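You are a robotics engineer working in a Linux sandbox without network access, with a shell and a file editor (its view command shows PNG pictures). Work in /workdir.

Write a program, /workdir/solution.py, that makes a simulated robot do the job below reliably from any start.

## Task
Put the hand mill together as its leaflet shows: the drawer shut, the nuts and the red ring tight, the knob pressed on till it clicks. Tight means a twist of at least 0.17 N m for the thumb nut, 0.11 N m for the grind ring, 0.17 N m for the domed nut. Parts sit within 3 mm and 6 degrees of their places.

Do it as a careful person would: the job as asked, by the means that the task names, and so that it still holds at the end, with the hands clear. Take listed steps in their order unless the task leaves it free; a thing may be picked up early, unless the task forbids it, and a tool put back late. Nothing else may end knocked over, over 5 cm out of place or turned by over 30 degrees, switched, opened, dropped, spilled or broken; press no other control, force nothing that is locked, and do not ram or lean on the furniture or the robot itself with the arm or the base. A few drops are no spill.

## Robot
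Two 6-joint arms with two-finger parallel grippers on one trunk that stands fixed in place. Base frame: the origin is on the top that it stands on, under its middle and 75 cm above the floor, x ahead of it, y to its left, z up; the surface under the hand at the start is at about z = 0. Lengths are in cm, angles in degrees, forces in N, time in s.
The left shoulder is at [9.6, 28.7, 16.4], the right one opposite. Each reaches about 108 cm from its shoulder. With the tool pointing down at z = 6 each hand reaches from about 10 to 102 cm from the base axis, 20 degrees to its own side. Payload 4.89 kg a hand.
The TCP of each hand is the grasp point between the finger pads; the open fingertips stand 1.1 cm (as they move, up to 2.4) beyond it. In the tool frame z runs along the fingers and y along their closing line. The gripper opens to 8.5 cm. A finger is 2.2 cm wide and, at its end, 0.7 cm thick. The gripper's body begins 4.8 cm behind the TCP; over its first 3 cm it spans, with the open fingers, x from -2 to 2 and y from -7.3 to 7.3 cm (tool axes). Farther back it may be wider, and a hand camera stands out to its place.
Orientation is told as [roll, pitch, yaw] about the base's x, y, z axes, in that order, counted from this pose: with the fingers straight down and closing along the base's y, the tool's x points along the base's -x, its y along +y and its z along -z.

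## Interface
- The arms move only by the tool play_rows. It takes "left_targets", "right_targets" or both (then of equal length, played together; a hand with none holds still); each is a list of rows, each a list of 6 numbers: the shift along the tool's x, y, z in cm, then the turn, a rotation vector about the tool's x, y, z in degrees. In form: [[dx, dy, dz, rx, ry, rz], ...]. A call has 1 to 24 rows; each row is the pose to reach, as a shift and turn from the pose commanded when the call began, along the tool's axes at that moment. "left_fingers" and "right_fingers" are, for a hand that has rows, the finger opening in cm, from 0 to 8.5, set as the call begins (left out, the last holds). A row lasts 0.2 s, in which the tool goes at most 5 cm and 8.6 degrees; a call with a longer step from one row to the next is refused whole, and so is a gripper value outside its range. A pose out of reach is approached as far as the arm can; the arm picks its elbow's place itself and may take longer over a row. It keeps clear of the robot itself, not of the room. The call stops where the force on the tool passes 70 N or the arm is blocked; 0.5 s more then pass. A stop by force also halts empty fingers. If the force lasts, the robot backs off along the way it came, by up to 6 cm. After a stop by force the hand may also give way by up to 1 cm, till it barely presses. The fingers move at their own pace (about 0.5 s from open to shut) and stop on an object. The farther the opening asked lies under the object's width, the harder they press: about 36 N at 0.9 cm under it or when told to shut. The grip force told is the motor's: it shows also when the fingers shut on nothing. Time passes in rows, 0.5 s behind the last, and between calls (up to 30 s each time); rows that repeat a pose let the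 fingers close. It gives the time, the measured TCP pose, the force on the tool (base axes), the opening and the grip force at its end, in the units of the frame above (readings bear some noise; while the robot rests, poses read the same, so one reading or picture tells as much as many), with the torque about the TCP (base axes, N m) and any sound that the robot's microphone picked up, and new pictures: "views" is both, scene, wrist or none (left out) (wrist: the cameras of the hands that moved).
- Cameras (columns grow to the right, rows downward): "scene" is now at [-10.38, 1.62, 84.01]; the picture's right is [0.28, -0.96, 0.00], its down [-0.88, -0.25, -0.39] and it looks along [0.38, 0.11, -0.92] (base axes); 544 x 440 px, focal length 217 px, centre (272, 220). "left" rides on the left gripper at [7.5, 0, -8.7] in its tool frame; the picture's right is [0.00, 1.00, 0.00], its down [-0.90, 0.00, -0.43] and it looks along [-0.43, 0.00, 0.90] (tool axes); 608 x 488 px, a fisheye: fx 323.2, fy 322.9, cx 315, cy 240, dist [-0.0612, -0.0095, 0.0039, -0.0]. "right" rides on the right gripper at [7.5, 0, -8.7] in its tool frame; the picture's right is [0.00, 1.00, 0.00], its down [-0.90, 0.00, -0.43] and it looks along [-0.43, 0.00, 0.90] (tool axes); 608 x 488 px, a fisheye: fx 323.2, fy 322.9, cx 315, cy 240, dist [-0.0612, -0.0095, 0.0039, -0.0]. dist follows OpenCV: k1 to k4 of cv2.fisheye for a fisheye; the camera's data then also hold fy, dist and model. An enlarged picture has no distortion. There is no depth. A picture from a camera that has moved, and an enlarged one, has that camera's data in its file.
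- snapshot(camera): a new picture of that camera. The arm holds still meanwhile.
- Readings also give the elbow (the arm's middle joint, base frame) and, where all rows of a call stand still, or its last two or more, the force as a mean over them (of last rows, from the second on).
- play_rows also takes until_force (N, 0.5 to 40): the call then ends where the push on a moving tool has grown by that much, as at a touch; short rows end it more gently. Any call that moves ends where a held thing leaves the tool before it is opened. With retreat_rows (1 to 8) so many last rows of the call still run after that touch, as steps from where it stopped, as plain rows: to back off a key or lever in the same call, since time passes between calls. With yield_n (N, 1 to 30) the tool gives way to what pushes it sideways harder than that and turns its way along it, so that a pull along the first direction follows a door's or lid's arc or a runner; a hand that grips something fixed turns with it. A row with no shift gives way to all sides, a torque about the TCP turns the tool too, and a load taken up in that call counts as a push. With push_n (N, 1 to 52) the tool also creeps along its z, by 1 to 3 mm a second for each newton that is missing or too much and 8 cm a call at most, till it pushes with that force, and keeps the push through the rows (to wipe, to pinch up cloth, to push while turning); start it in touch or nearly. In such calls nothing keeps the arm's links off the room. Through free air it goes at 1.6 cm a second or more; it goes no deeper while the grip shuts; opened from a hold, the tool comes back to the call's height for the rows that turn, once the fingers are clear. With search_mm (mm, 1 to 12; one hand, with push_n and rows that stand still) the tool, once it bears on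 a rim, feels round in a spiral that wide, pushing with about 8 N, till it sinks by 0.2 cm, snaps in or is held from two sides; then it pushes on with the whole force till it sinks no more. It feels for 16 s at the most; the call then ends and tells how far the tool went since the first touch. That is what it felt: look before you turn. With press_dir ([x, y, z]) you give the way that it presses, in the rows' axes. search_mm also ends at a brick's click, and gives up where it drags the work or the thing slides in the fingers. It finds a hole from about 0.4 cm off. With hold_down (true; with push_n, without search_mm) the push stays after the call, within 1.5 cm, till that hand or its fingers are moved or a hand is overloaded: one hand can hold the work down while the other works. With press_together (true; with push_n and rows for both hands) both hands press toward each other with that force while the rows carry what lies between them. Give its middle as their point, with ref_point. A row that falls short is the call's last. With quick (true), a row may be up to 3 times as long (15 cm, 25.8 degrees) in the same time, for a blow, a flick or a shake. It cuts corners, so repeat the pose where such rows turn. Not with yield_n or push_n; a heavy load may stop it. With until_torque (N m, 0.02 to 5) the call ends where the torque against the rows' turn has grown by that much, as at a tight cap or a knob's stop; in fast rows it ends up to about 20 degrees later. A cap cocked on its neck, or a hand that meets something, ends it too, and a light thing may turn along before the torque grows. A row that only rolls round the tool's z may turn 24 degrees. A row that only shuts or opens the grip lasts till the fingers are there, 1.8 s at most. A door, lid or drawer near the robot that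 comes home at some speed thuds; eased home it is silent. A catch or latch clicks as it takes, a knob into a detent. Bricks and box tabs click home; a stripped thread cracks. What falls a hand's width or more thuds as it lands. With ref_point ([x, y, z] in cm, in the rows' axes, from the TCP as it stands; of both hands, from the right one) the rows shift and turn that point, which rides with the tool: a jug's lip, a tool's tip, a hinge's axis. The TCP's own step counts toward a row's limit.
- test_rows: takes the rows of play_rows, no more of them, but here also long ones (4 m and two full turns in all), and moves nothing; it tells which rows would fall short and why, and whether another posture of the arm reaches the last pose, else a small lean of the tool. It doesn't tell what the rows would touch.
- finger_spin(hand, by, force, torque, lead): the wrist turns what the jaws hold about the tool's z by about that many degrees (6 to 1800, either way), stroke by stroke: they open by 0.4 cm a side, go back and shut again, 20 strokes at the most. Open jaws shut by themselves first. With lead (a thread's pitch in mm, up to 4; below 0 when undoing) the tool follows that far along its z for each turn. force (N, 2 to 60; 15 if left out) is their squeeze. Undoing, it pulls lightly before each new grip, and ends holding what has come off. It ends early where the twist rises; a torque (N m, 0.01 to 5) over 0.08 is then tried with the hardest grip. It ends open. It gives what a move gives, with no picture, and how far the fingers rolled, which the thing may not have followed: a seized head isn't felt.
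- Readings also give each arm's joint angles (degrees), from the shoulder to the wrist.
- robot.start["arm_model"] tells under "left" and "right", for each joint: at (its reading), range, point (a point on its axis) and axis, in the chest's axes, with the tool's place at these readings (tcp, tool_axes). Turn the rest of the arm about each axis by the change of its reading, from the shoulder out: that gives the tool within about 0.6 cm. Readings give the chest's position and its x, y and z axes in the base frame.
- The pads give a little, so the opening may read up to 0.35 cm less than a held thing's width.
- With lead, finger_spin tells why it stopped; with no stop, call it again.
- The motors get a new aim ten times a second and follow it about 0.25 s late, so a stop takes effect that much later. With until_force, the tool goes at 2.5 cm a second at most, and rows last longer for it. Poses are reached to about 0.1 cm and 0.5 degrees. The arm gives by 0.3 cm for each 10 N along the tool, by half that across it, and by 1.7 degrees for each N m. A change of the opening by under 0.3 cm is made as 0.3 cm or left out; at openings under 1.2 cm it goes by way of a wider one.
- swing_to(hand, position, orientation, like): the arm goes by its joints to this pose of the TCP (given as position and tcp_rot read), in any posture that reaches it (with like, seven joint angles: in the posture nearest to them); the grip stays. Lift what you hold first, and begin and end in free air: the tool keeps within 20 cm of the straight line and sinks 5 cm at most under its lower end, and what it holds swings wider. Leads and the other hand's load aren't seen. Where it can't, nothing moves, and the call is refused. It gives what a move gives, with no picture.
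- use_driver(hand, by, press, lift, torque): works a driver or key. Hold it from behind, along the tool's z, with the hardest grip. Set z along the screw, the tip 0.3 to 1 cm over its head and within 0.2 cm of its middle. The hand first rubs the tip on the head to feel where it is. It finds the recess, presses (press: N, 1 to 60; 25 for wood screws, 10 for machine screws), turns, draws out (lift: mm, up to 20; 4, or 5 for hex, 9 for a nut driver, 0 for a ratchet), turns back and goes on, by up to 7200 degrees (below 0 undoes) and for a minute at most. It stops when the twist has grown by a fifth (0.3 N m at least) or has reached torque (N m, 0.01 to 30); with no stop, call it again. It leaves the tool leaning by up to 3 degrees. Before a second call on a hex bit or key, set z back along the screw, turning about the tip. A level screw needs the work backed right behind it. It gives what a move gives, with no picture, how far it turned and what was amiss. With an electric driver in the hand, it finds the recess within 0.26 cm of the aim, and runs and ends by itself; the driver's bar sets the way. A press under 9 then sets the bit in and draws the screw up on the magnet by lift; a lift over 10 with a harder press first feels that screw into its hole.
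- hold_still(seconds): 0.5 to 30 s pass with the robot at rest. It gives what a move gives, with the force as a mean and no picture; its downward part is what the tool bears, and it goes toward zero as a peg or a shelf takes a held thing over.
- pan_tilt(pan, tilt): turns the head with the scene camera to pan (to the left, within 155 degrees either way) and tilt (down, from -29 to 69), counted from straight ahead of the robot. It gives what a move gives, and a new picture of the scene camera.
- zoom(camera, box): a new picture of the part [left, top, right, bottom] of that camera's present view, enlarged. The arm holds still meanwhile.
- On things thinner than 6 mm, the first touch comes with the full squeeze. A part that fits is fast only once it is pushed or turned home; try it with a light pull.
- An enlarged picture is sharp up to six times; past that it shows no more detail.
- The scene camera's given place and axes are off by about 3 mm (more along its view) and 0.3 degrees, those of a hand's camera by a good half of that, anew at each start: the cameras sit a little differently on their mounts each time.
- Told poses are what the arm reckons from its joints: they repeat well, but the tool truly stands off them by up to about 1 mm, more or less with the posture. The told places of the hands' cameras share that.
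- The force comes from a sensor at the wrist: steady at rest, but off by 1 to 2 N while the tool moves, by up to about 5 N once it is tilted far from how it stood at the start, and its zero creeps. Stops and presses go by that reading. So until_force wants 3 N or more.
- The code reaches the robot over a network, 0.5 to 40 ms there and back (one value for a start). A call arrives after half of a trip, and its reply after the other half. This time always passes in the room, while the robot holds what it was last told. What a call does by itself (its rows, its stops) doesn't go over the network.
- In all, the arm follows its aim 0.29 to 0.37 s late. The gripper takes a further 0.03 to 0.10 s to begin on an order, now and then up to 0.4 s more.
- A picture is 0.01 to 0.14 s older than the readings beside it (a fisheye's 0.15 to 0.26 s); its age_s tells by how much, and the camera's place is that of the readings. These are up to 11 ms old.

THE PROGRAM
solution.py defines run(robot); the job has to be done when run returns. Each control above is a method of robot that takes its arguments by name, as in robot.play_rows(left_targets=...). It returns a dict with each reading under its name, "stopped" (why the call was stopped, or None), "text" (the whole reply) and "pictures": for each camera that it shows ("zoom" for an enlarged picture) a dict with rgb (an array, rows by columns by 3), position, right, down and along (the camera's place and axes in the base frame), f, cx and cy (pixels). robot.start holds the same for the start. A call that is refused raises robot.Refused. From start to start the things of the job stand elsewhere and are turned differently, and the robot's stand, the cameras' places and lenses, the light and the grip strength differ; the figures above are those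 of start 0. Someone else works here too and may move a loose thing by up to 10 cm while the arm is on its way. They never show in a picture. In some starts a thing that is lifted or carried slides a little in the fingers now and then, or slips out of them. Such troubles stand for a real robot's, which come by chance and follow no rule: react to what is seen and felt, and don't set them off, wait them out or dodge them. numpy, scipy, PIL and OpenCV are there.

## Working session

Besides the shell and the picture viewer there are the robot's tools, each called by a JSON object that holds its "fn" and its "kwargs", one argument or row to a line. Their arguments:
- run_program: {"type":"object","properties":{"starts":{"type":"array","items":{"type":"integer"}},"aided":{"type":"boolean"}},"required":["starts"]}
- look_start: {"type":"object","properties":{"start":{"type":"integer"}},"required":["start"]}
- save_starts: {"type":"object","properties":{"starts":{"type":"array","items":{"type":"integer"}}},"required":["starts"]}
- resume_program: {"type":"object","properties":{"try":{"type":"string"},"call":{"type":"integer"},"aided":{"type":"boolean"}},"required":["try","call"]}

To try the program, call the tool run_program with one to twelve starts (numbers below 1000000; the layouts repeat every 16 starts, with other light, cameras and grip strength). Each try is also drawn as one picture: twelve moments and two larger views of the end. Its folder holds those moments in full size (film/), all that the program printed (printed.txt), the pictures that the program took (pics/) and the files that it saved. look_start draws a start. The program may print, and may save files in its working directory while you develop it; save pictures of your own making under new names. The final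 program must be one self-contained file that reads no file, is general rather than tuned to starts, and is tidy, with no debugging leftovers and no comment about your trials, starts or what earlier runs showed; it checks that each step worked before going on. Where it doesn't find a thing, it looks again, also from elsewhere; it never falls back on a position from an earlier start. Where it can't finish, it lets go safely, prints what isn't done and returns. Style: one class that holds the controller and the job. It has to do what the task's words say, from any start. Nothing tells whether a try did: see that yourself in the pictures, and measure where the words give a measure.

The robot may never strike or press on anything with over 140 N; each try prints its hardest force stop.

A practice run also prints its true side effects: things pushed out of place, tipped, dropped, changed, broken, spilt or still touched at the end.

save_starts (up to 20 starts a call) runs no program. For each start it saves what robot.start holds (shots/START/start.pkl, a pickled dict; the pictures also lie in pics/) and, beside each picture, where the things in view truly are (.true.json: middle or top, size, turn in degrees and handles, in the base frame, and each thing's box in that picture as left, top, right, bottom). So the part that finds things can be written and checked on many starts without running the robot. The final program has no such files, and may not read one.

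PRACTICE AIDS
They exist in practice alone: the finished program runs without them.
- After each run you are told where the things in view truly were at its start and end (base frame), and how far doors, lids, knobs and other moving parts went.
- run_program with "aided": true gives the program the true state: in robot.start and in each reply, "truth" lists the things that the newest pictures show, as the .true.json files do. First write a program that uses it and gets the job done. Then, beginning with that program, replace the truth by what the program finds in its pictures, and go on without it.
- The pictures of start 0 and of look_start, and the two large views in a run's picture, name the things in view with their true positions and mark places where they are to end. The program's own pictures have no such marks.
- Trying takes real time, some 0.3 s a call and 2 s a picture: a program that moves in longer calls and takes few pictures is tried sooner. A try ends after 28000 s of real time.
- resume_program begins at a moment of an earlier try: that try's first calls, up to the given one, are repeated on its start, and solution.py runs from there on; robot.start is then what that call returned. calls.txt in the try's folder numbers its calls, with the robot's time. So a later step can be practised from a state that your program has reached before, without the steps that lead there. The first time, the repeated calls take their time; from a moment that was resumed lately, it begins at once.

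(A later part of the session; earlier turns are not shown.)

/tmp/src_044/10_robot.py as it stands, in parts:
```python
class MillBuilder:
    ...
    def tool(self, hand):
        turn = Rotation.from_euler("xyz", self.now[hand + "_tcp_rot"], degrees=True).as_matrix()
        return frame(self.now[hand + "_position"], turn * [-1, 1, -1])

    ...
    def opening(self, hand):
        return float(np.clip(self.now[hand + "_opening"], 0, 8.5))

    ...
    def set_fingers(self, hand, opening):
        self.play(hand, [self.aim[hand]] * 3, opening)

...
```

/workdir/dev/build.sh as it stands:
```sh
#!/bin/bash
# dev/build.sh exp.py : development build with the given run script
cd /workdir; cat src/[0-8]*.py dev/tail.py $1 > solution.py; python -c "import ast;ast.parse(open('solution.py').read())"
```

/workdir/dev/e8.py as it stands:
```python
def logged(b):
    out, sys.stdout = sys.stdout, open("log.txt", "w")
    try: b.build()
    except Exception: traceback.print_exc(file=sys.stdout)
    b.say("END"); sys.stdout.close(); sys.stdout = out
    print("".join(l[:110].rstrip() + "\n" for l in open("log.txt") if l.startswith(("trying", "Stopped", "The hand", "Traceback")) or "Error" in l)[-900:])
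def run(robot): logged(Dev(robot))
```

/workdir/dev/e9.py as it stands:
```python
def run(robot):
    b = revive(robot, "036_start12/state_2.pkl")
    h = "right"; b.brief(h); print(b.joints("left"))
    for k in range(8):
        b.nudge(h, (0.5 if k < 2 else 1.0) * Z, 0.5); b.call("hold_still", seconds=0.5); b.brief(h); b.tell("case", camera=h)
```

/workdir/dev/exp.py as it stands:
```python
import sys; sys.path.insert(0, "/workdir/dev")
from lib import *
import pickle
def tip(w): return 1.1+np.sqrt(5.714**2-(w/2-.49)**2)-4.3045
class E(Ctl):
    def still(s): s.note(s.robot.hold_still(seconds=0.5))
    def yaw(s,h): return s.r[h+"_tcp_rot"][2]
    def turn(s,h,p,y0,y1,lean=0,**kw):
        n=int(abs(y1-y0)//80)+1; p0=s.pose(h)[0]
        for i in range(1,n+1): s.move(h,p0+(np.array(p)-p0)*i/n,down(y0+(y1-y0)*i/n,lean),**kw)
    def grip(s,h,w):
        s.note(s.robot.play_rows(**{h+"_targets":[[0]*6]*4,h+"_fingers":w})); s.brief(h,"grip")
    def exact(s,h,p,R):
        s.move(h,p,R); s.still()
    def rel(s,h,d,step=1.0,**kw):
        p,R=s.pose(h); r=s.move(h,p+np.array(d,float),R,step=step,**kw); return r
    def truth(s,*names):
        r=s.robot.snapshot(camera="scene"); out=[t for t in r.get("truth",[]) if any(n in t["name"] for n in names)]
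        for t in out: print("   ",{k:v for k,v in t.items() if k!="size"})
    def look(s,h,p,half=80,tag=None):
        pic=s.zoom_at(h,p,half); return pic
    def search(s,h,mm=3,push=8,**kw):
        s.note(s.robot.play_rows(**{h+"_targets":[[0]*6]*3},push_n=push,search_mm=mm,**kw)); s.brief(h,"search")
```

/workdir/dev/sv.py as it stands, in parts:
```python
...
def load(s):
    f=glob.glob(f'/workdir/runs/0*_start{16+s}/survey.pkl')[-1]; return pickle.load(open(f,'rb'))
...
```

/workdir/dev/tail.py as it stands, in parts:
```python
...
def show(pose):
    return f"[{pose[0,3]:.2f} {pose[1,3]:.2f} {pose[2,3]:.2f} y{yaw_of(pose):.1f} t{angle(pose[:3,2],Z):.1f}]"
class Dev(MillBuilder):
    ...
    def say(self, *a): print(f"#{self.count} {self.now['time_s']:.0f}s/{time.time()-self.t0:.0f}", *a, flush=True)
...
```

```bash
cd /workdir && grep -n -E "^#(13[5-9]|14[0-9]|15[0-2]) |STOP|NOTE|trying" runs/044_start88/log.txt | head -24 | cut -c1-170; sed -n 143,150p runs/044_start88/calls.txt | cut -c1-150; cat dev/log.sh dev/why.sh
```

```text
51:#137 402s/794 mill case [33.46 9.71 0.04 y114.9 t0.0] share 0.72 moved [ 0.07 -0.04 -0.08] [-0.12  0.22 -0.11] | true err [-0.06  0.09 -0.  ] yaw 115 tilt 0
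52:#137 402s/794 STEP 3 put the drawer in
53:#137 402s/825 plan drawer right lean 30 [24.33 27.87 5.22 y-121.9 t149.9] [43.22 9.47 6.34 y-155.1 t150.0]
54:#141 420s/831 last look drawer [18.75 27.25 0.04 y148.0 t0.1] share 0.80 moved [-0.03  0.12  0.02] [-0.01  0.05 -0.12] | true err [ 0.07 -0.01 -0.03] yaw 148 tilt 0
55:#146 427s/835 in hand drawer [18.77 27.24 3.99 y147.9 t0.4] share 0.69 moved [ 0.05 -0.01  0.07] [0.29 0.22 0.15] | true err [ 0.05 -0.01  0.02] yaw 148 tilt 0
56:  STOP 147 play_rows stopped in row 7 (right hand): the held thing left the tool; the commanded pose is now the measured one
57:trying again: the right hand did not arrive: stopped in row 7 (right hand): the held thing left the tool; the commanded pose is now the measured one
74:trying again: the drawer is nowhere to be seen
92:trying again: the drawer is nowhere to be seen
112:trying again: the drawer is nowhere to be seen
130:trying again: the drawer is nowhere to be seen
148:trying again: the drawer is nowhere to be seen
166:trying again: the drawer is nowhere to be seen
143 423.9 s play_rows
144 425.3 s play_rows
145 427.3 s play_rows
146 427.3 s zoom
147 429.8 s play_rows
148 431.0 s play_rows
149 432.0 s play_rows
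150 433.2 s play_rows
#!/bin/bash
# dev/log.sh RUN PATTERN_FROM N : compact log
f=$(ls -d /workdir/runs/$1*)/log.txt
grep -v "stroke\| press \| tip " $f | sed -E 's/ +/ /g; s/moved \[[^]]*\] \[[^]]*\] //; s/true err //; s/; the commanded pose.*//; s/play_rows stopped in //; s/\[ /[/g; s/ \]/]/g' | grep -A ${3:-40} -m1 -- "${2:-.}" | cut -c1-${4:-170}
#!/bin/bash
# dev/why.sh RUN BEFORE [MAX] [AFTER]: context of the troubles
f=$(ls -d /workdir/runs/$1*)/log.txt
grep -v "stroke\| press \| tip \| candidates " $f | sed -E 's/ +/ /g; s/true err //; s/; the commanded pose.*//; s/play_rows stopped in //; s/\[ /[/g; s/ \]/]/g; s/ [0-9]+s\/[0-9]+ / /; s/stopped in row ([0-9]+) \([a-z]+ hand\): the force on the tool changed by as much as was asked/touch\1/' | grep -B ${2:-5} -A ${4:-0} -m ${3:-20} "^trying" | cut -c1-${5:-200}
```

```bash
cd /workdir && for f in runs/0{36,37,38,39,40,41,42,44}_start*/log.txt; do grep -B3 "STOP.*held thing left" $f | grep -E "in hand|last look|mill case|STOP|lowered" | sed -E 's/ +/ /g; s/share.*//; s/; the commanded.*//; s/play_rows stopped in //; s/: the held thing left the tool//; s/ [0-9]+s\/[0-9]+ / /' | awk -v f=$(basename $(dirname $f)) '/STOP/{print f, prev, "=>", $0} {prev=$0}' ; done 2>/dev/null | cut -c1-130 | head -40
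```

```text
040_start66 #295 last look bridge [32.09 33.23 -0.02 y-89.3 t0.0]  =>  STOP 299 row 8 (right hand)
040_start67 #142 in hand drawer [17.92 24.43 3.95 y123.4 t0.2]  =>  STOP 148 row 6 (right hand)
040_start67 #308 in hand burr [36.80 42.84 6.54 y-24.4 t0.4]  =>  STOP 309 row 14 (left hand)
040_start68 #327 last look second nut [46.22 -9.80 -0.01 y26.0 t4.7]  =>  STOP 331 row 8 (left hand)
040_start77 #171 in hand drawer [15.37 29.05 6.41 y48.0 t0.3]  =>  STOP 172 row 17 (left hand)
040_start77 #253 last look drawer [23.91 25.94 -0.02 y-58.9 t0.0]  =>  STOP 257 row 9 (left hand)
040_start77 #476 in hand second nut [47.95 2.78 6.47 y15.2 t0.1]  =>  STOP 477 row 6 (right hand)
040_start77 #496 in hand second nut [46.63 4.54 1.50 y25.7 t0.1]  =>  STOP 497 row 10 (left hand)
044_start85 #578 last look crank [21.93 -13.56 0.03 y-179.9 t0.1]  =>  STOP 582 row 6 (left hand)
044_start88 #146 in hand drawer [18.77 27.24 3.99 y147.9 t0.4]  =>  STOP 147 row 7 (right hand)
044_start91 #186 in hand case [14.39 8.68 6.50 y12.4 t0.6]  =>  STOP 187 row 15 (right hand)
044_start91 #318 in hand bridge [28.86 33.87 6.58 y-21.6 t0.3]  =>  STOP 319 row 6 (right hand)
044_start91 #355 last look first nut [42.03 -0.26 0.00 y148.9 t0.0]  =>  STOP 359 row 8 (right hand)
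```

```bash
cd /workdir && cat >> dev/tail.py <<'E'
class Stress(Dev):
    """opens the fingers on purpose in the first travel, to exercise the recovery"""
    doom = None; rate = 0.4; dropped = None
    def take(self, thing, plan):
        if self.dropped is None:
            self.dropped = set(); self.dice = np.random.default_rng(int(abs(self.lens["scene"].f[0]) * 1000))
        Dev.take(self, thing, plan)
        if thing.name != "case" and thing.name not in self.dropped and self.dice.random() < self.rate:
            self.dropped.add(thing.name); self.doom = self.dice.integers(2, 20)
    def play(self, hand, poses, fingers=None, **options):
        if self.doom and self.load[hand] and len(poses) > 5:
            k, self.doom = min(self.doom, len(poses) - 3), None
            Dev.play(self, hand, poses[:k], fingers)
            self.say("DROP", self.load[hand].name, k, len(poses), show(self.tool(hand) @ self.load[hand].grip))
            Dev.play(self, hand, poses[k:k + 3], self.opening(hand) + 0.9)
            self.set_fingers(hand, 0)
            return "dropped on purpose"
        return Dev.play(self, hand, poses, fingers, **options)
E
sed 's/Dev(robot)/Stress(robot)/' dev/e8.py > dev/e9.py; dev/build.sh dev/e9.py; cp -r src /tmp/src_045
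```

```text
(no output)
```

{"fn": "run_program", "kwargs": {
  "starts": [96,97,98,99,100,101,102,103,105,106,109,111],
  "aided": true
}}

```text
start 96: the program ran to its end; ended at 2728 s after 1049 calls; force stops 0; side effects: none; picture: runs/045_start96/film.png
truly, at the start (base frame, cm): mill case middle [32.0, 9.6, 6.9], turned -90.0 degrees; grounds drawer middle [14.9, 19.7, 1.9], turned 104.0 degrees; mill spindle middle [40.3, -19.5, 6.8], turned -90.0 degrees; cone burr middle [47.2, 18.5, 0.9], turned -140.0 degrees; ring burr middle [37.9, 22.3, 0.9], turned 6.0 degrees; bean hopper middle [17.6, 33.6, 2.1], turned 178.0 degrees; bearing bridge middle [30.9, 36.1, 0.9], turned 14.0 degrees; mill spring middle [33.9, -5.8, 2.0], turned 103.0 degrees; spring collar middle [12.6, -14.9, 0.4], turned -154.0 degrees; mill crank middle [46.4, -14.7, 1.1], turned 82.0 degrees; thumb nut middle [43.5, 3.4, 0.7], turned 156.0 degrees; thumb nut middle [22.7, 0.6, 0.7], turned 12.0 degrees; grind ring middle [21.1, -12.1, 0.7], turned -67.0 degrees; domed nut middle [51.6, -1.8, 0.9], turned 15.0 degrees; crank knob middle [28.8, -26.1, 1.5], turned 108.0 degrees; dispenser tap leaflet middle [64.2, -50.0, 13.3], turned -90.0 degrees
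truly, at the end (base frame, cm): mill case middle [32.1, 9.3, 6.9], turned -91.0 degrees; grounds drawer middle [30.9, 9.4, 2.9], turned -91.0 degrees; mill spindle middle [32.1, 9.3, 11.8], turned 179.0 degrees; cone burr middle [32.1, 9.3, 7.5], turned 77.0 degrees; ring burr middle [32.0, 9.3, 7.5], turned -4.0 degrees; bean hopper middle [32.0, 9.2, 9.7], turned 120.0 degrees; bearing bridge middle [32.1, 9.4, 12.7], turned 90.0 degrees; mill spring middle [32.1, 9.4, 14.7], turned 107.0 degrees; spring collar middle [32.1, 9.3, 15.7], turned -108.0 degrees; mill crank middle [32.0, 5.6, 17.3], turned -92.0 degrees; thumb nut middle [32.1, 14.6, 13.3], turned 161.0 degrees; thumb nut middle [32.0, 4.0, 13.3], turned 9.0 degrees; grind ring middle [32.1, 9.4, 13.4], turned -95.0 degrees; domed nut middle [32.1, 9.3, 17.9], turned -17.0 degrees; crank knob middle [31.9, 1.8, 18.4], turned 82.0 degrees; hand mill leaflet middle [64.2, 13.0, 13.3], turned -90.0 degrees
truly, parts that move: pizza box lid flap turns from 90 (shut) to 0 (open) degrees: 0 at the start, 0 to 0 on the way, 0 at the end
trying again: the right hand did not arrive: dropped on purpose
trying again: the right hand did not arrive: dropped on purpose
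trying again: the left hand did not arrive: dropped on purpose
trying again: the left hand did not arrive: dropped on purpose
trying again: the right hand did not arrive: dropped on purpose
trying again: the first nut did not come up
The hand mill is put together.

start 97: the program ran to its end; ended at 1926 s after 822 calls; force stops 0; side effects: none; picture: runs/045_start97/film.png
truly, at the start (base frame, cm): mill case middle [32.4, 13.8, 6.9], turned -85.0 degrees; grounds drawer middle [21.6, 30.5, 1.9], turned 150.0 degrees; mill spindle middle [38.4, -15.1, 6.8], turned -89.0 degrees; cone burr middle [51.1, 17.5, 0.9], turned -117.0 degrees; ring burr middle [43.6, 27.3, 0.9], turned -126.0 degrees; bean hopper middle [27.8, 48.3, 2.1], turned 74.0 degrees; bearing bridge middle [50.7, 47.8, 0.9], turned 161.0 degrees; mill spring middle [32.8, -26.7, 0.6], turned -32.0 degrees; spring collar middle [37.1, -28.7, 0.4], turned -89.0 degrees; mill crank middle [48.9, -18.7, 1.1], turned -111.0 degrees; thumb nut middle [40.9, -1.5, 2.1], turned -121.0 degrees; thumb nut middle [27.7, -7.8, 2.1], turned 16.0 degrees; grind ring middle [22.1, -12.6, 0.7], turned -175.0 degrees; domed nut middle [49.6, 6.5, 0.9], turned 43.0 degrees; crank knob middle [41.9, -24.1, 1.5], turned -176.0 degrees; hand mill leaflet middle [64.2, 18.0, 13.3], turned -90.0 degrees
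truly, at the end (base frame, cm): mill case middle [32.8, 13.7, 6.9], turned -89.0 degrees; grounds drawer middle [31.6, 13.7, 2.9], turned -89.0 degrees; mill spindle middle [32.8, 13.7, 11.8], turned -179.0 degrees; cone burr middle [32.8, 13.7, 7.5], turned -56.0 degrees; ring burr middle [32.7, 13.7, 7.5], turned -121.0 degrees; bean hopper middle [32.7, 13.6, 9.7], turned 50.0 degrees; bearing bridge middle [32.8, 13.7, 12.7], turned 92.0 degrees; mill spring middle [32.8, 13.7, 14.7], turned 11.0 degrees; spring collar middle [32.8, 13.7, 15.7], turned 3.0 degrees; mill crank middle [32.9, 9.9, 17.2], turned -89.0 degrees; thumb nut middle [32.9, 8.4, 13.3], turned 174.0 degrees; thumb nut middle [32.6, 19.0, 13.3], turned -46.0 degrees; grind ring middle [32.8, 13.7, 13.4], turned 168.0 degrees; domed nut middle [32.8, 13.6, 17.9], turned 6.0 degrees; crank knob middle [33.0, 6.0, 18.3], turned -168.0 degrees; dispenser tap leaflet middle [64.2, -45.0, 13.3], turned -90.0 degrees
truly, parts that move: pizza box lid flap turns from 90 (shut) to 0 (open) degrees: 0 at the start, 0 to 0 on the way, 0 at the end
trying again: the right hand did not arrive: dropped on purpose
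trying again: the left hand did not arrive: dropped on purpose
trying again: the left hand has no clear way
trying again: the second nut was missed
trying again: the right hand did not arrive: dropped on purpose
trying again: the left hand did not arrive: dropped on purpose
The hand mill is put together.

start 98: the program ran to its end; ended at 2657 s after 933 calls; force stops 0; side effects: none; picture: runs/045_start98/film.png
truly, at the start (base frame, cm): mill case middle [26.7, 14.5, 6.9], turned 97.0 degrees; grounds drawer middle [42.7, 14.1, 1.9], turned 103.0 degrees; mill spindle middle [42.8, -14.8, 6.8], turned -93.0 degrees; cone burr middle [40.3, 31.6, 0.9], turned 156.0 degrees; ring burr middle [39.5, 42.2, 0.9], turned -154.0 degrees; bean hopper middle [22.4, 48.8, 2.1], turned 51.0 degrees; bearing bridge middle [32.0, 33.2, 0.9], turned -89.0 degrees; mill spring middle [21.6, -2.0, 0.6], turned 30.0 degrees; spring collar middle [23.9, -23.0, 0.4], turned -23.0 degrees; mill crank middle [38.1, -24.8, 1.1], turned 45.0 degrees; thumb nut middle [50.9, -3.1, 0.7], turned -159.0 degrees; thumb nut middle [45.4, -21.0, 0.7], turned 7.0 degrees; grind ring middle [21.1, 26.7, 0.7], turned -76.0 degrees; domed nut middle [19.1, 2.4, 0.9], turned 80.0 degrees; crank knob middle [36.8, -3.2, 2.9], turned 59.0 degrees; pizza box lid flap middle [38.5, 63.5, 0.2], turned to 0.0 degrees (shut 90.0, open 0.0)
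truly, at the end (base frame, cm): mill case middle [26.4, 14.4, 6.9], turned 96.0 degrees; grounds drawer middle [27.6, 14.6, 2.9], turned 96.0 degrees; mill spindle middle [26.4, 14.4, 11.8], turned -53.0 degrees; cone burr middle [26.3, 14.4, 7.5], turned -156.0 degrees; ring burr middle [39.5, 42.2, 0.9], turned -154.0 degrees; bean hopper middle [22.4, 48.8, 2.1], turned 51.0 degrees; bearing bridge middle [32.0, 33.2, 0.9], turned -89.0 degrees; mill spring middle [21.6, -2.0, 0.6], turned 30.0 degrees; spring collar middle [23.9, -23.0, 0.4], turned -23.0 degrees; mill crank middle [38.1, -24.8, 1.1], turned 45.0 degrees; thumb nut middle [50.9, -3.1, 0.7], turned -159.0 degrees; thumb nut middle [45.4, -21.0, 0.7], turned 7.0 degrees; grind ring middle [21.1, 26.7, 0.7], turned -76.0 degrees; domed nut middle [19.1, 2.4, 0.9], turned 80.0 degrees; crank knob middle [36.8, -3.2, 2.9], turned 59.0 degrees; dispenser tap leaflet middle [64.2, -45.0, 13.3], turned -90.0 degrees
truly, parts that move: pizza box lid flap turns from 90 (shut) to 0 (open) degrees: 0 at the start, 0 to 0 on the way, 0 at the end; pizza box right lid wing turns from 90 (shut) to 0 (open) degrees: 0 at the start, 0 to 0 on the way, 0 at the end
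trying again: the cone has slipped
trying again: the cone is nowhere to be seen
trying again: the left hand has no clear way
trying again: the cone is nowhere to be seen
trying again: the cone is nowhere to be seen
trying again: the cone is nowhere to be seen
trying again: the cone is nowhere to be seen
Stopped because the cone is nowhere to be seen. Not done: put the cone in; put the burr in; put the hopper in;

start 99: the program ran to its end; ended at 3952 s after 983 calls; force stops 0; side effects: none; picture: runs/045_start99/film.png
truly, at the start (base frame, cm): mill case middle [39.4, 17.4, 6.9], turned 149.0 degrees; grounds drawer middle [18.6, 25.0, 1.9], turned 123.0 degrees; mill spindle middle [37.3, -23.8, 6.8], turned -92.0 degrees; cone burr middle [20.7, 7.8, 0.9], turned 108.0 degrees; ring burr middle [36.9, 42.8, 0.9], turned -115.0 degrees; bean hopper middle [27.6, 43.2, 2.1], turned -159.0 degrees; bearing bridge middle [49.2, 40.4, 0.9], turned 93.0 degrees; mill spring middle [21.5, 15.3, 0.6], turned 159.0 degrees; spring collar middle [21.4, -11.4, 0.4], turned 167.0 degrees; mill crank middle [48.8, -4.8, 1.1], turned 48.0 degrees; thumb nut middle [25.8, -27.6, 0.7], turned -168.0 degrees; thumb nut middle [22.8, -0.9, 0.7], turned 7.0 degrees; grind ring middle [32.2, -10.4, 2.1], turned -176.0 degrees; domed nut middle [39.8, -18.6, 2.3], turned -167.0 degrees; crank knob middle [30.1, 4.6, 1.5], turned -160.0 degrees; pizza box lid flap middle [38.5, 58.5, 0.2], turned to 0.0 degrees (shut 90.0, open 0.0)
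truly, at the end (base frame, cm): mill case middle [39.4, 17.4, 6.9], turned 149.0 degrees; grounds drawer middle [39.7, 19.3, 11.7], turned 153.0 degrees; mill spindle middle [37.3, -23.8, 6.8], turned -92.0 degrees; cone burr middle [20.7, 7.8, 0.9], turned 108.0 degrees; ring burr middle [36.9, 42.8, 0.9], turned -115.0 degrees; bean hopper middle [27.6, 43.2, 2.1], turned -159.0 degrees; bearing bridge middle [43.2, 43.1, 0.9], turned 99.0 degrees; mill spring middle [21.5, 15.3, 0.6], turned 159.0 degrees; spring collar middle [21.4, -11.4, 0.4], turned 167.0 degrees; mill crank middle [48.8, -4.8, 1.1], turned 48.0 degrees; thumb nut middle [25.8, -27.6, 0.7], turned -168.0 degrees; thumb nut middle [22.8, -0.9, 0.7], turned 7.0 degrees; grind ring middle [32.2, -10.4, 2.1], turned -176.0 degrees; domed nut middle [39.8, -18.6, 2.3], turned -167.0 degrees; crank knob middle [30.1, 4.6, 1.5], turned -160.0 degrees
truly, parts that move: pizza box lid flap turns from 90 (shut) to 0 (open) degrees: 0 at the start, 0 to 0 on the way, 0 at the end
trying again: the bridge was missed
trying again: the left hand did not arrive: dropped on purpose
trying again: the drawer is nowhere to be seen
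trying again: the drawer is nowhere to be seen
trying again: the drawer is nowhere to be seen
trying again: the drawer is nowhere to be seen
trying again: the drawer is nowhere to be seen
trying again: the drawer is nowhere to be seen
Stopped because the drawer is nowhere to be seen. Not done: put the drawer in; shut the drawer; put the spindl

start 100: the program ran to its end; ended at 1929 s after 840 calls; force stops 0; side effects: none; picture: runs/045_start100/film.png
truly, at the start (base frame, cm): mill case middle [44.3, 16.2, 6.9], turned -72.0 degrees; grounds drawer middle [23.8, 20.6, 1.9], turned 132.0 degrees; mill spindle middle [40.3, -14.5, 6.8], turned -90.0 degrees; cone burr middle [31.4, 5.8, 0.9], turned 167.0 degrees; ring burr middle [41.1, 29.0, 0.9], turned 159.0 degrees; bean hopper middle [30.5, 34.8, 2.1], turned 6.0 degrees; bearing bridge middle [41.2, 48.6, 0.9], turned -99.0 degrees; mill spring middle [50.1, 3.2, 0.6], turned -138.0 degrees; spring collar middle [22.1, -12.5, 0.4], turned 97.0 degrees; mill crank middle [45.9, -21.8, 1.1], turned -145.0 degrees; thumb nut middle [23.8, 5.0, 0.7], turned 103.0 degrees; thumb nut middle [46.3, -9.9, 0.7], turned 38.0 degrees; grind ring middle [19.6, -1.5, 0.7], turned -110.0 degrees; domed nut middle [38.5, 0.6, 2.3], turned -47.0 degrees; crank knob middle [23.2, -0.8, 1.3], turned 160.0 degrees; pizza box lid flap middle [38.5, 63.5, 0.2], turned to 0.0 degrees (shut 90.0, open 0.0)
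truly, at the end (base frame, cm): mill case middle [44.4, 16.2, 6.9], turned -75.0 degrees; grounds drawer middle [43.2, 15.9, 2.9], turned -74.0 degrees; mill spindle middle [44.4, 16.2, 11.8], turned 15.0 degrees; cone burr middle [44.4, 16.2, 7.5], turned 47.0 degrees; ring burr middle [44.4, 16.1, 7.5], turned 140.0 degrees; bean hopper middle [44.4, 16.1, 9.7], turned -17.0 degrees; bearing bridge middle [44.4, 16.2, 12.7], turned 105.0 degrees; mill spring middle [44.5, 16.2, 14.7], turned -109.0 degrees; spring collar middle [44.5, 16.2, 15.7], turned 141.0 degrees; mill crank middle [45.5, 12.6, 17.2], turned -75.0 degrees; thumb nut middle [45.8, 11.1, 13.3], turned 45.0 degrees; thumb nut middle [43.0, 21.3, 13.3], turned 16.0 degrees; grind ring middle [44.4, 16.2, 13.4], turned -147.0 degrees; domed nut middle [44.5, 16.2, 17.9], turned -9.0 degrees; crank knob middle [46.5, 8.9, 18.3], turned -77.0 degrees; dispenser tap leaflet middle [64.2, -45.0, 13.3], turned -90.0 degrees
truly, parts that move: pizza box lid flap turns from 90 (shut) to 0 (open) degrees: 0 at the start, 0 to 0 on the way, 0 at the end
trying again: the cone was missed
trying again: the right hand did not arrive: dropped on purpose
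trying again: the left hand did not arrive: dropped on purpose
trying again: the right hand did not arrive: dropped on purpose
trying again: the right hand did not arrive: dropped on purpose
The hand mill is put together.

start 101: the program ran to its end; ended at 3671 s after 911 calls; force stops 0; side effects: none; picture: runs/045_start101/film.png
truly, at the start (base frame, cm): mill case middle [35.2, 12.7, 6.9], turned 23.0 degrees; grounds drawer middle [6.9, 21.2, 1.9], turned -166.0 degrees; mill spindle middle [40.3, -19.5, 6.8], turned -90.0 degrees; cone burr middle [32.1, 28.5, 0.9], turned -162.0 degrees; ring burr middle [48.8, 17.1, 0.9], turned 29.0 degrees; bean hopper middle [42.6, 43.1, 2.1], turned 85.0 degrees; bearing bridge middle [41.7, 32.0, 0.9], turned 162.0 degrees; mill spring middle [14.6, 6.5, 0.6], turned -156.0 degrees; spring collar middle [46.7, -2.8, 0.4], turned -52.0 degrees; mill crank middle [36.5, -29.3, 1.1], turned 175.0 degrees; thumb nut middle [21.3, 11.4, 0.7], turned 6.0 degrees; thumb nut middle [37.3, -9.1, 2.1], turned -175.0 degrees; grind ring middle [48.5, 2.5, 0.7], turned 177.0 degrees; domed nut middle [33.4, -24.6, 0.9], turned -23.0 degrees; crank knob middle [47.9, -10.3, 1.5], turned 123.0 degrees; hand mill leaflet middle [64.2, 13.0, 13.3], turned -90.0 degrees
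truly, at the end (base frame, cm): mill case middle [37.6, 9.2, 6.9], turned 171.0 degrees; grounds drawer middle [18.4, 8.2, 5.3], turned -115.0 degrees; mill spindle middle [40.3, -19.5, 6.8], turned -90.0 degrees; cone burr middle [32.1, 28.5, 0.9], turned -162.0 degrees; ring burr middle [48.8, 17.1, 0.9], turned 29.0 degrees; bean hopper middle [42.6, 43.1, 2.1], turned 85.0 degrees; bearing bridge middle [41.7, 32.0, 0.9], turned 162.0 degrees; mill spring middle [14.6, 6.5, 0.6], turned -156.0 degrees; spring collar middle [46.7, -2.8, 0.4], turned -52.0 degrees; mill crank middle [36.5, -29.3, 1.1], turned 175.0 degrees; thumb nut middle [21.2, 11.2, 0.8], turned 5.0 degrees; thumb nut middle [37.3, -9.1, 2.1], turned -175.0 degrees; grind ring middle [48.5, 2.5, 0.7], turned 177.0 degrees; domed nut middle [33.4, -24.6, 0.9], turned -23.0 degrees; crank knob middle [47.9, -10.3, 1.5], turned 123.0 degrees
truly, parts that move: pizza box lid flap turns from 90 (shut) to 0 (open) degrees: 0 at the start, 0 to 0 on the way, 0 at the end; pizza box left lid wing turns from 90 (shut) to 0 (open) degrees: 0 at the start, 0 to 0 on the way, 0 at the end
trying again: the drawer is not where it was
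trying again: the left hand did not arrive: dropped on purpose
trying again: the drawer is nowhere to be seen
trying again: the drawer is nowhere to be seen
trying again: the drawer is nowhere to be seen
trying again: the drawer is nowhere to be seen
trying again: the drawer is nowhere to be seen
Stopped because the drawer is nowhere to be seen. Not done: put the drawer in; shut the drawer; put the spindl

start 102: the program ran to its end; ended at 2602 s after 946 calls; force stops 0; side effects: none; picture: runs/045_start102/film.png
truly, at the start (base frame, cm): mill case middle [35.0, 10.2, 6.9], turned -78.0 degrees; grounds drawer middle [26.9, 25.4, 1.9], turned 101.0 degrees; mill spindle middle [41.7, -19.2, 6.8], turned -91.0 degrees; cone burr middle [18.9, -2.9, 0.9], turned 145.0 degrees; ring burr middle [38.9, 25.1, 0.9], turned 79.0 degrees; bean hopper middle [24.1, 40.3, 2.1], turned 92.0 degrees; bearing bridge middle [46.2, 39.7, 0.9], turned -178.0 degrees; mill spring middle [20.3, 14.7, 0.6], turned 95.0 degrees; spring collar middle [51.5, -25.7, 0.4], turned -162.0 degrees; mill crank middle [48.6, 4.0, 1.1], turned -100.0 degrees; thumb nut middle [28.4, -21.5, 2.1], turned 102.0 degrees; thumb nut middle [23.7, -4.2, 0.7], turned -27.0 degrees; grind ring middle [50.7, -6.6, 0.7], turned 57.0 degrees; domed nut middle [41.1, -11.5, 2.3], turned 58.0 degrees; crank knob middle [22.1, -12.2, 1.5], turned 101.0 degrees; hand mill leaflet middle [64.2, 13.0, 13.3], turned -90.0 degrees
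truly, at the end (base frame, cm): mill case middle [35.2, 10.3, 6.9], turned -78.0 degrees; grounds drawer middle [34.0, 10.0, 2.9], turned -78.0 degrees; mill spindle middle [35.2, 10.3, 11.8], turned -67.0 degrees; cone burr middle [35.2, 10.3, 7.5], turned -158.0 degrees; ring burr middle [35.2, 10.3, 7.5], turned 94.0 degrees; bean hopper middle [40.8, 19.1, 4.3], turned -170.0 degrees; bearing bridge middle [46.2, 39.7, 0.9], turned -178.0 degrees; mill spring middle [20.3, 14.7, 0.6], turned 95.0 degrees; spring collar middle [51.5, -25.7, 0.4], turned -162.0 degrees; mill crank middle [48.6, 4.0, 1.1], turned -100.0 degrees; thumb nut middle [28.4, -21.5, 2.1], turned 102.0 degrees; thumb nut middle [23.7, -4.2, 0.7], turned -27.0 degrees; grind ring middle [50.7, -6.6, 0.7], turned 57.0 degrees; domed nut middle [41.1, -11.5, 2.3], turned 58.0 degrees; crank knob middle [22.1, -12.2, 1.5], turned 101.0 degrees
truly, parts that move: pizza box lid flap turns from 90 (shut) to 0 (open) degrees: 0 at the start, 0 to 0 on the way, 0 at the end
trying again: the right hand did not arrive: dropped on purpose
trying again: the left hand did not arrive: dropped on purpose
trying again: the hopper is nowhere to be seen
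trying again: the hopper is nowhere to be seen
trying again: the hopper is nowhere to be seen
trying again: the hopper is nowhere to be seen
trying again: the hopper is nowhere to be seen
trying again: the hopper is nowhere to be seen
Stopped because the hopper is nowhere to be seen. Not done: put the hopper in; put the bridge in; screw the fi

start 103: the program ran to its end; ended at 2183 s after 930 calls; force stops 0; side effects: none; picture: runs/045_start103/film.png
truly, at the start (base frame, cm): mill case middle [26.9, 24.4, 6.9], turned 122.0 degrees; grounds drawer middle [44.4, 23.6, 1.9], turned -113.0 degrees; mill spindle middle [40.3, -19.5, 6.8], turned -90.0 degrees; cone burr middle [49.9, -15.4, 0.9], turned 40.0 degrees; ring burr middle [48.9, -1.5, 0.9], turned 115.0 degrees; bean hopper middle [33.7, 41.6, 2.1], turned 101.0 degrees; bearing bridge middle [49.3, 44.2, 0.9], turned 113.0 degrees; mill spring middle [12.7, -1.7, 0.6], turned 179.0 degrees; spring collar middle [48.6, -21.9, 0.4], turned -164.0 degrees; mill crank middle [20.0, -6.7, 1.1], turned -16.0 degrees; thumb nut middle [30.9, 0.4, 0.7], turned 103.0 degrees; thumb nut middle [42.9, 14.3, 0.7], turned 12.0 degrees; grind ring middle [33.5, 9.2, 0.7], turned 1.0 degrees; domed nut middle [20.1, 6.7, 0.9], turned -148.0 degrees; crank knob middle [29.4, -25.3, 1.5], turned 73.0 degrees; hand mill leaflet middle [64.2, 13.0, 13.3], turned -90.0 degrees
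truly, at the end (base frame, cm): mill case middle [26.7, 24.2, 6.9], turned 118.0 degrees; grounds drawer middle [27.8, 24.8, 2.9], turned 118.0 degrees; mill spindle middle [26.7, 24.2, 11.8], turned 116.0 degrees; cone burr middle [26.7, 24.3, 7.5], turned -94.0 degrees; ring burr middle [26.7, 24.3, 7.5], turned 153.0 degrees; bean hopper middle [26.7, 24.4, 9.7], turned 179.0 degrees; bearing bridge middle [26.7, 24.2, 12.7], turned 118.0 degrees; mill spring middle [26.7, 24.2, 14.7], turned -122.0 degrees; spring collar middle [26.7, 24.2, 15.7], turned -110.0 degrees; mill crank middle [25.0, 27.5, 17.2], turned 117.0 degrees; thumb nut middle [24.2, 28.9, 13.3], turned 110.0 degrees; thumb nut middle [29.1, 19.6, 13.3], turned -151.0 degrees; grind ring middle [26.7, 24.2, 13.4], turned 13.0 degrees; domed nut middle [26.7, 24.3, 17.9], turned 32.0 degrees; crank knob middle [23.2, 31.0, 18.4], turned -98.0 degrees
truly, parts that move: pizza box lid flap turns from 90 (shut) to 0 (open) degrees: 0 at the start, 0 to 0 on the way, 0 at the end
trying again: the right hand did not arrive: dropped on purpose
trying again: the drawer did not come up
trying again: the right hand did not arrive: dropped on purpose
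trying again: the right hand did not arrive: dropped on purpose
trying again: the burr was missed
trying again: the left hand did not arrive: dropped on purpose
trying again: the first nut was met too early
trying again: the first nut was missed
trying again: the first nut was met too early
trying again: the right hand did not arrive: dropped on purpose
The hand mill is put together.

start 105: the program ran to its end; ended at 4414 s after 1521 calls; force stops 0; side effects: none; picture: runs/045_start105/film.png
truly, at the start (base frame, cm): mill case middle [31.6, 11.0, 6.9], turned -93.0 degrees; grounds drawer middle [26.6, 26.5, 1.9], turned -76.0 degrees; mill spindle middle [29.9, -19.9, 6.8], turned -78.0 degrees; cone burr middle [25.0, -5.8, 2.3], turned 72.0 degrees; ring burr middle [43.0, 16.1, 0.9], turned 87.0 degrees; bean hopper middle [46.2, 30.5, 2.1], turned -116.0 degrees; bearing bridge middle [24.4, 40.5, 0.9], turned -104.0 degrees; mill spring middle [39.4, -3.7, 0.6], turned 166.0 degrees; spring collar middle [45.2, 5.2, 0.4], turned 154.0 degrees; mill crank middle [20.8, 14.3, 1.1], turned -88.0 degrees; thumb nut middle [42.9, -24.9, 0.7], turned 103.0 degrees; thumb nut middle [17.8, -26.5, 0.7], turned 94.0 degrees; grind ring middle [50.2, 20.3, 0.7], turned -16.0 degrees; domed nut middle [45.3, -19.6, 0.9], turned -55.0 degrees; crank knob middle [15.4, -16.6, 2.9], turned -34.0 degrees; hand mill leaflet middle [65.1, 11.6, 13.3], turned -89.0 degrees
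truly, at the end (base frame, cm): mill case middle [31.8, 10.9, 6.9], turned -94.0 degrees; grounds drawer middle [30.6, 11.0, 2.9], turned -94.0 degrees; mill spindle middle [16.9, 13.8, 0.6], turned -78.0 degrees; cone burr middle [31.9, 10.9, 7.3], turned 103.0 degrees; ring burr middle [31.8, 10.9, 7.5], turned 105.0 degrees; bean hopper middle [31.8, 10.9, 9.7], turned -62.0 degrees; bearing bridge middle [31.9, 11.0, 12.7], turned -94.0 degrees; mill spring middle [31.9, 10.8, 14.7], turned 177.0 degrees; spring collar middle [31.7, 10.9, 15.7], turned 150.0 degrees; mill crank middle [48.8, -3.2, 1.1], turned -140.0 degrees; thumb nut middle [31.4, 5.6, 13.3], turned 63.0 degrees; thumb nut middle [32.2, 16.2, 13.3], turned -52.0 degrees; grind ring middle [31.9, 11.0, 13.4], turned 128.0 degrees; domed nut middle [45.3, -19.6, 0.9], turned -55.0 degrees; crank knob middle [15.9, -16.8, 2.9], turned -33.0 degrees
truly, parts that move: pizza box lid flap turns from 90 (shut) to 0 (open) degrees: 0 at the start, 0 to 0 on the way, 0 at the end; pizza box right lid wing turns from 90 (shut) to 0 (open) degrees: 0 at the start, 0 to 0 on the way, 0 at the end
ft hand did not arrive: dropped on purpose
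trying again: the right hand did not arrive: dropped on purpose
trying again: the bridge is nowhere to be seen
trying again: the bridge is nowhere to be seen
trying again: the bridge is nowhere to be seen
trying again: the left hand has no clear way
trying again: the left hand has no clear way
trying again: the left hand has no clear way
trying again: the left hand did not arrive: dropped on purpose
trying again: the spindle's square cannot be set
trying again: the spindle's square cannot be set
trying again: the spindle's square cannot be set
trying again: the spindle's square cannot be set
trying again: the spindle's square cannot be set
trying again: the spindle's square cannot be set
trying again: the spindle's square cannot be set
Stopped because the spindle's square cannot be set. Not done: put the crank on; screw the domed nut tight; pre

start 106: the program ran to its end; ended at 1064 s after 287 calls; force stops 0; side effects: none; picture: runs/045_start106/film.png
truly, at the start (base frame, cm): mill case middle [37.8, 11.3, 6.9], turned -168.0 degrees; grounds drawer middle [20.0, 23.9, 1.9], turned -77.0 degrees; mill spindle middle [38.7, -21.9, 6.8], turned -95.0 degrees; cone burr middle [44.1, -9.4, 1.6], turned -146.0 degrees; ring burr middle [31.2, 46.1, 0.9], turned 126.0 degrees; bean hopper middle [21.5, 38.8, 2.1], turned 74.0 degrees; bearing bridge middle [40.4, 33.2, 0.9], turned -22.0 degrees; mill spring middle [39.3, -3.8, 2.0], turned -108.0 degrees; spring collar middle [15.0, -5.9, 0.4], turned -108.0 degrees; mill crank middle [19.8, 4.8, 1.1], turned -4.0 degrees; thumb nut middle [19.2, 9.9, 0.7], turned 176.0 degrees; thumb nut middle [46.1, -15.2, 0.7], turned -151.0 degrees; grind ring middle [50.9, 21.9, 0.7], turned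 -157.0 degrees; domed nut middle [51.0, -3.3, 0.9], turned 124.0 degrees; crank knob middle [21.7, -21.3, 1.3], turned -148.0 degrees; hand mill leaflet middle [64.2, 13.0, 13.3], turned -90.0 degrees
truly, at the end (base frame, cm): mill case middle [37.9, 11.1, 6.9], turned -168.0 degrees; grounds drawer middle [37.7, 12.3, 2.9], turned -168.0 degrees; mill spindle middle [46.7, 6.1, 0.6], turned -168.0 degrees; cone burr middle [44.1, -9.4, 1.6], turned -146.0 degrees; ring burr middle [31.2, 46.1, 0.9], turned 126.0 degrees; bean hopper middle [21.5, 38.8, 2.1], turned 74.0 degrees; bearing bridge middle [40.4, 33.2, 0.9], turned -22.0 degrees; mill spring middle [39.3, -3.8, 2.0], turned -108.0 degrees; spring collar middle [15.0, -5.9, 0.4], turned -108.0 degrees; mill crank middle [19.8, 4.8, 1.1], turned -4.0 degrees; thumb nut middle [19.2, 9.9, 0.7], turned 176.0 degrees; thumb nut middle [46.1, -15.2, 0.7], turned -151.0 degrees; grind ring middle [50.9, 21.9, 0.7], turned -157.0 degrees; domed nut middle [51.0, -3.3, 0.9], turned 124.0 degrees; crank knob middle [21.7, -21.3, 1.3], turned -148.0 degrees
truly, parts that move: pizza box lid flap turns from 90 (shut) to 0 (open) degrees: 0 at the start, 0 to 0 on the way, 0 at the end
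trying again: the right hand did not arrive: dropped on purpose
trying again: there is no way to take the spindle
trying again: there is no way to take the spindle
trying again: there is no way to take the spindle
trying again: there is no way to take the spindle
trying again: there is no way to take the spindle
trying again: there is no way to take the spindle
Stopped because there is no way to take the spindle. Not done: put the spindle in; put the cone in; put the bu

start 109: the program ran to its end; ended at 2232 s after 888 calls; force stops 0; side effects: none; picture: runs/045_start109/film.png
truly, at the start (base frame, cm): mill case middle [36.7, 10.9, 6.9], turned 178.0 degrees; grounds drawer middle [16.2, 28.5, 1.9], turned 48.0 degrees; mill spindle middle [45.5, -20.9, 6.8], turned -79.0 degrees; cone burr middle [38.3, 26.3, 0.9], turned -123.0 degrees; ring burr middle [23.7, 40.6, 0.9], turned 49.0 degrees; bean hopper middle [15.0, 7.8, 2.1], turned -65.0 degrees; bearing bridge middle [37.8, 35.3, 0.9], turned 131.0 degrees; mill spring middle [47.9, 21.3, 0.6], turned 56.0 degrees; spring collar middle [21.4, -23.8, 0.4], turned 9.0 degrees; mill crank middle [18.6, -4.4, 1.1], turned -34.0 degrees; thumb nut middle [38.4, -29.4, 0.7], turned -99.0 degrees; thumb nut middle [47.9, 2.7, 0.7], turned 177.0 degrees; grind ring middle [50.2, 27.3, 0.7], turned 77.0 degrees; domed nut middle [35.0, -20.8, 2.3], turned -21.0 degrees; crank knob middle [19.0, -17.5, 1.5], turned -89.0 degrees; pizza box lid flap middle [38.5, 58.5, 0.2], turned to 0.0 degrees (shut 90.0, open 0.0)
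truly, at the end (base frame, cm): mill case middle [36.3, 11.2, 6.9], turned 170.0 degrees; grounds drawer middle [36.6, 12.5, 2.9], turned 170.0 degrees; mill spindle middle [36.3, 11.2, 11.8], turned 80.0 degrees; cone burr middle [36.3, 11.2, 7.5], turned -159.0 degrees; ring burr middle [36.3, 11.3, 7.5], turned -128.0 degrees; bean hopper middle [36.3, 11.3, 9.7], turned -72.0 degrees; bearing bridge middle [36.4, 11.2, 12.7], turned 170.0 degrees; mill spring middle [36.4, 11.3, 14.7], turned 28.0 degrees; spring collar middle [36.4, 11.2, 15.7], turned 50.0 degrees; mill crank middle [32.7, 11.9, 17.2], turned 169.0 degrees; thumb nut middle [41.5, 10.3, 13.3], turned -16.0 degrees; thumb nut middle [31.1, 12.2, 13.3], turned 164.0 degrees; grind ring middle [36.4, 11.2, 13.4], turned 43.0 degrees; domed nut middle [36.3, 11.3, 17.9], turned -43.0 degrees; crank knob middle [28.9, 12.7, 18.3], turned -94.0 degrees
truly, parts that move: pizza box lid flap turns from 90 (shut) to 0 (open) degrees: 0 at the start, 0 to 0 on the way, 0 at the end
trying again: the right hand did not arrive: dropped on purpose
trying again: the left hand did not arrive: dropped on purpose
trying again: the right hand did not arrive: dropped on purpose
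trying again: the spindle is not where it was
trying again: the left hand did not arrive: dropped on purpose
trying again: the left hand did not arrive: dropped on purpose
trying again: the left hand did not arrive: stopped in row 6 (left hand): the held thing left the tool; the co
trying again: the left hand did not arrive: dropped on purpose
trying again: the left hand did not arrive: dropped on purpose
The hand mill is put together.

start 111: the program ran to its end; ended at 1911 s after 839 calls; force stops 0; side effects: none; picture: runs/045_start111/film.png
truly, at the start (base frame, cm): mill case middle [36.8, 10.1, 6.9], turned 138.0 degrees; grounds drawer middle [23.2, 32.2, 1.9], turned 26.0 degrees; mill spindle middle [38.7, -21.1, 6.8], turned -90.0 degrees; cone burr middle [50.2, -7.1, 0.9], turned -29.0 degrees; ring burr middle [22.1, 44.6, 0.9], turned -66.0 degrees; bean hopper middle [21.0, 5.2, 2.1], turned -63.0 degrees; bearing bridge middle [57.7, 38.6, 0.9], turned -178.0 degrees; mill spring middle [26.3, -22.9, 2.0], turned -135.0 degrees; spring collar middle [51.3, -18.9, 0.4], turned 88.0 degrees; mill crank middle [21.2, -14.0, 1.1], turned -55.0 degrees; thumb nut middle [46.0, -1.9, 0.7], turned -15.0 degrees; thumb nut middle [49.1, 12.4, 0.7], turned -109.0 degrees; grind ring middle [22.6, -5.4, 0.7], turned 31.0 degrees; domed nut middle [37.1, -15.0, 2.3], turned 127.0 degrees; crank knob middle [32.8, -23.2, 2.9], turned 70.0 degrees; hand mill leaflet middle [64.2, 13.0, 13.3], turned -90.0 degrees
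truly, at the end (base frame, cm): mill case middle [36.8, 10.0, 6.9], turned 134.0 degrees; grounds drawer middle [37.6, 10.9, 2.9], turned 134.0 degrees; mill spindle middle [36.8, 10.0, 11.8], turned -46.0 degrees; cone burr middle [36.8, 10.0, 7.5], turned -2.0 degrees; ring burr middle [36.8, 10.0, 7.5], turned -53.0 degrees; bean hopper middle [36.8, 10.0, 9.7], turned -134.0 degrees; bearing bridge middle [36.9, 10.0, 12.7], turned 134.0 degrees; mill spring middle [36.8, 10.0, 14.7], turned -136.0 degrees; spring collar middle [36.8, 10.0, 15.7], turned 111.0 degrees; mill crank middle [34.3, 12.7, 17.2], turned 134.0 degrees; thumb nut middle [40.5, 6.2, 13.3], turned 9.0 degrees; thumb nut middle [33.1, 13.8, 13.3], turned -153.0 degrees; grind ring middle [36.9, 10.0, 13.4], turned 59.0 degrees; domed nut middle [36.8, 10.0, 17.9], turned 100.0 degrees; crank knob middle [31.6, 15.5, 18.3], turned 49.0 degrees
truly, parts that move: pizza box lid flap turns from 90 (shut) to 0 (open) degrees: 0 at the start, 0 to 0 on the way, 0 at the end
trying again: the right hand did not arrive: dropped on purpose
trying again: the burr did not come up
trying again: the left hand did not arrive: dropped on purpose
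trying again: the left hand did not arrive: dropped on purpose
trying again: the bridge has slipped
trying again: the second nut was missed
trying again: the right hand did not arrive: dropped on purpose
trying again: the left hand did not arrive: dropped on purpose
trying again: the left hand did not arrive: dropped on purpose
trying again: the left hand did not arrive: dropped on purpose
The hand mill is put together.
```

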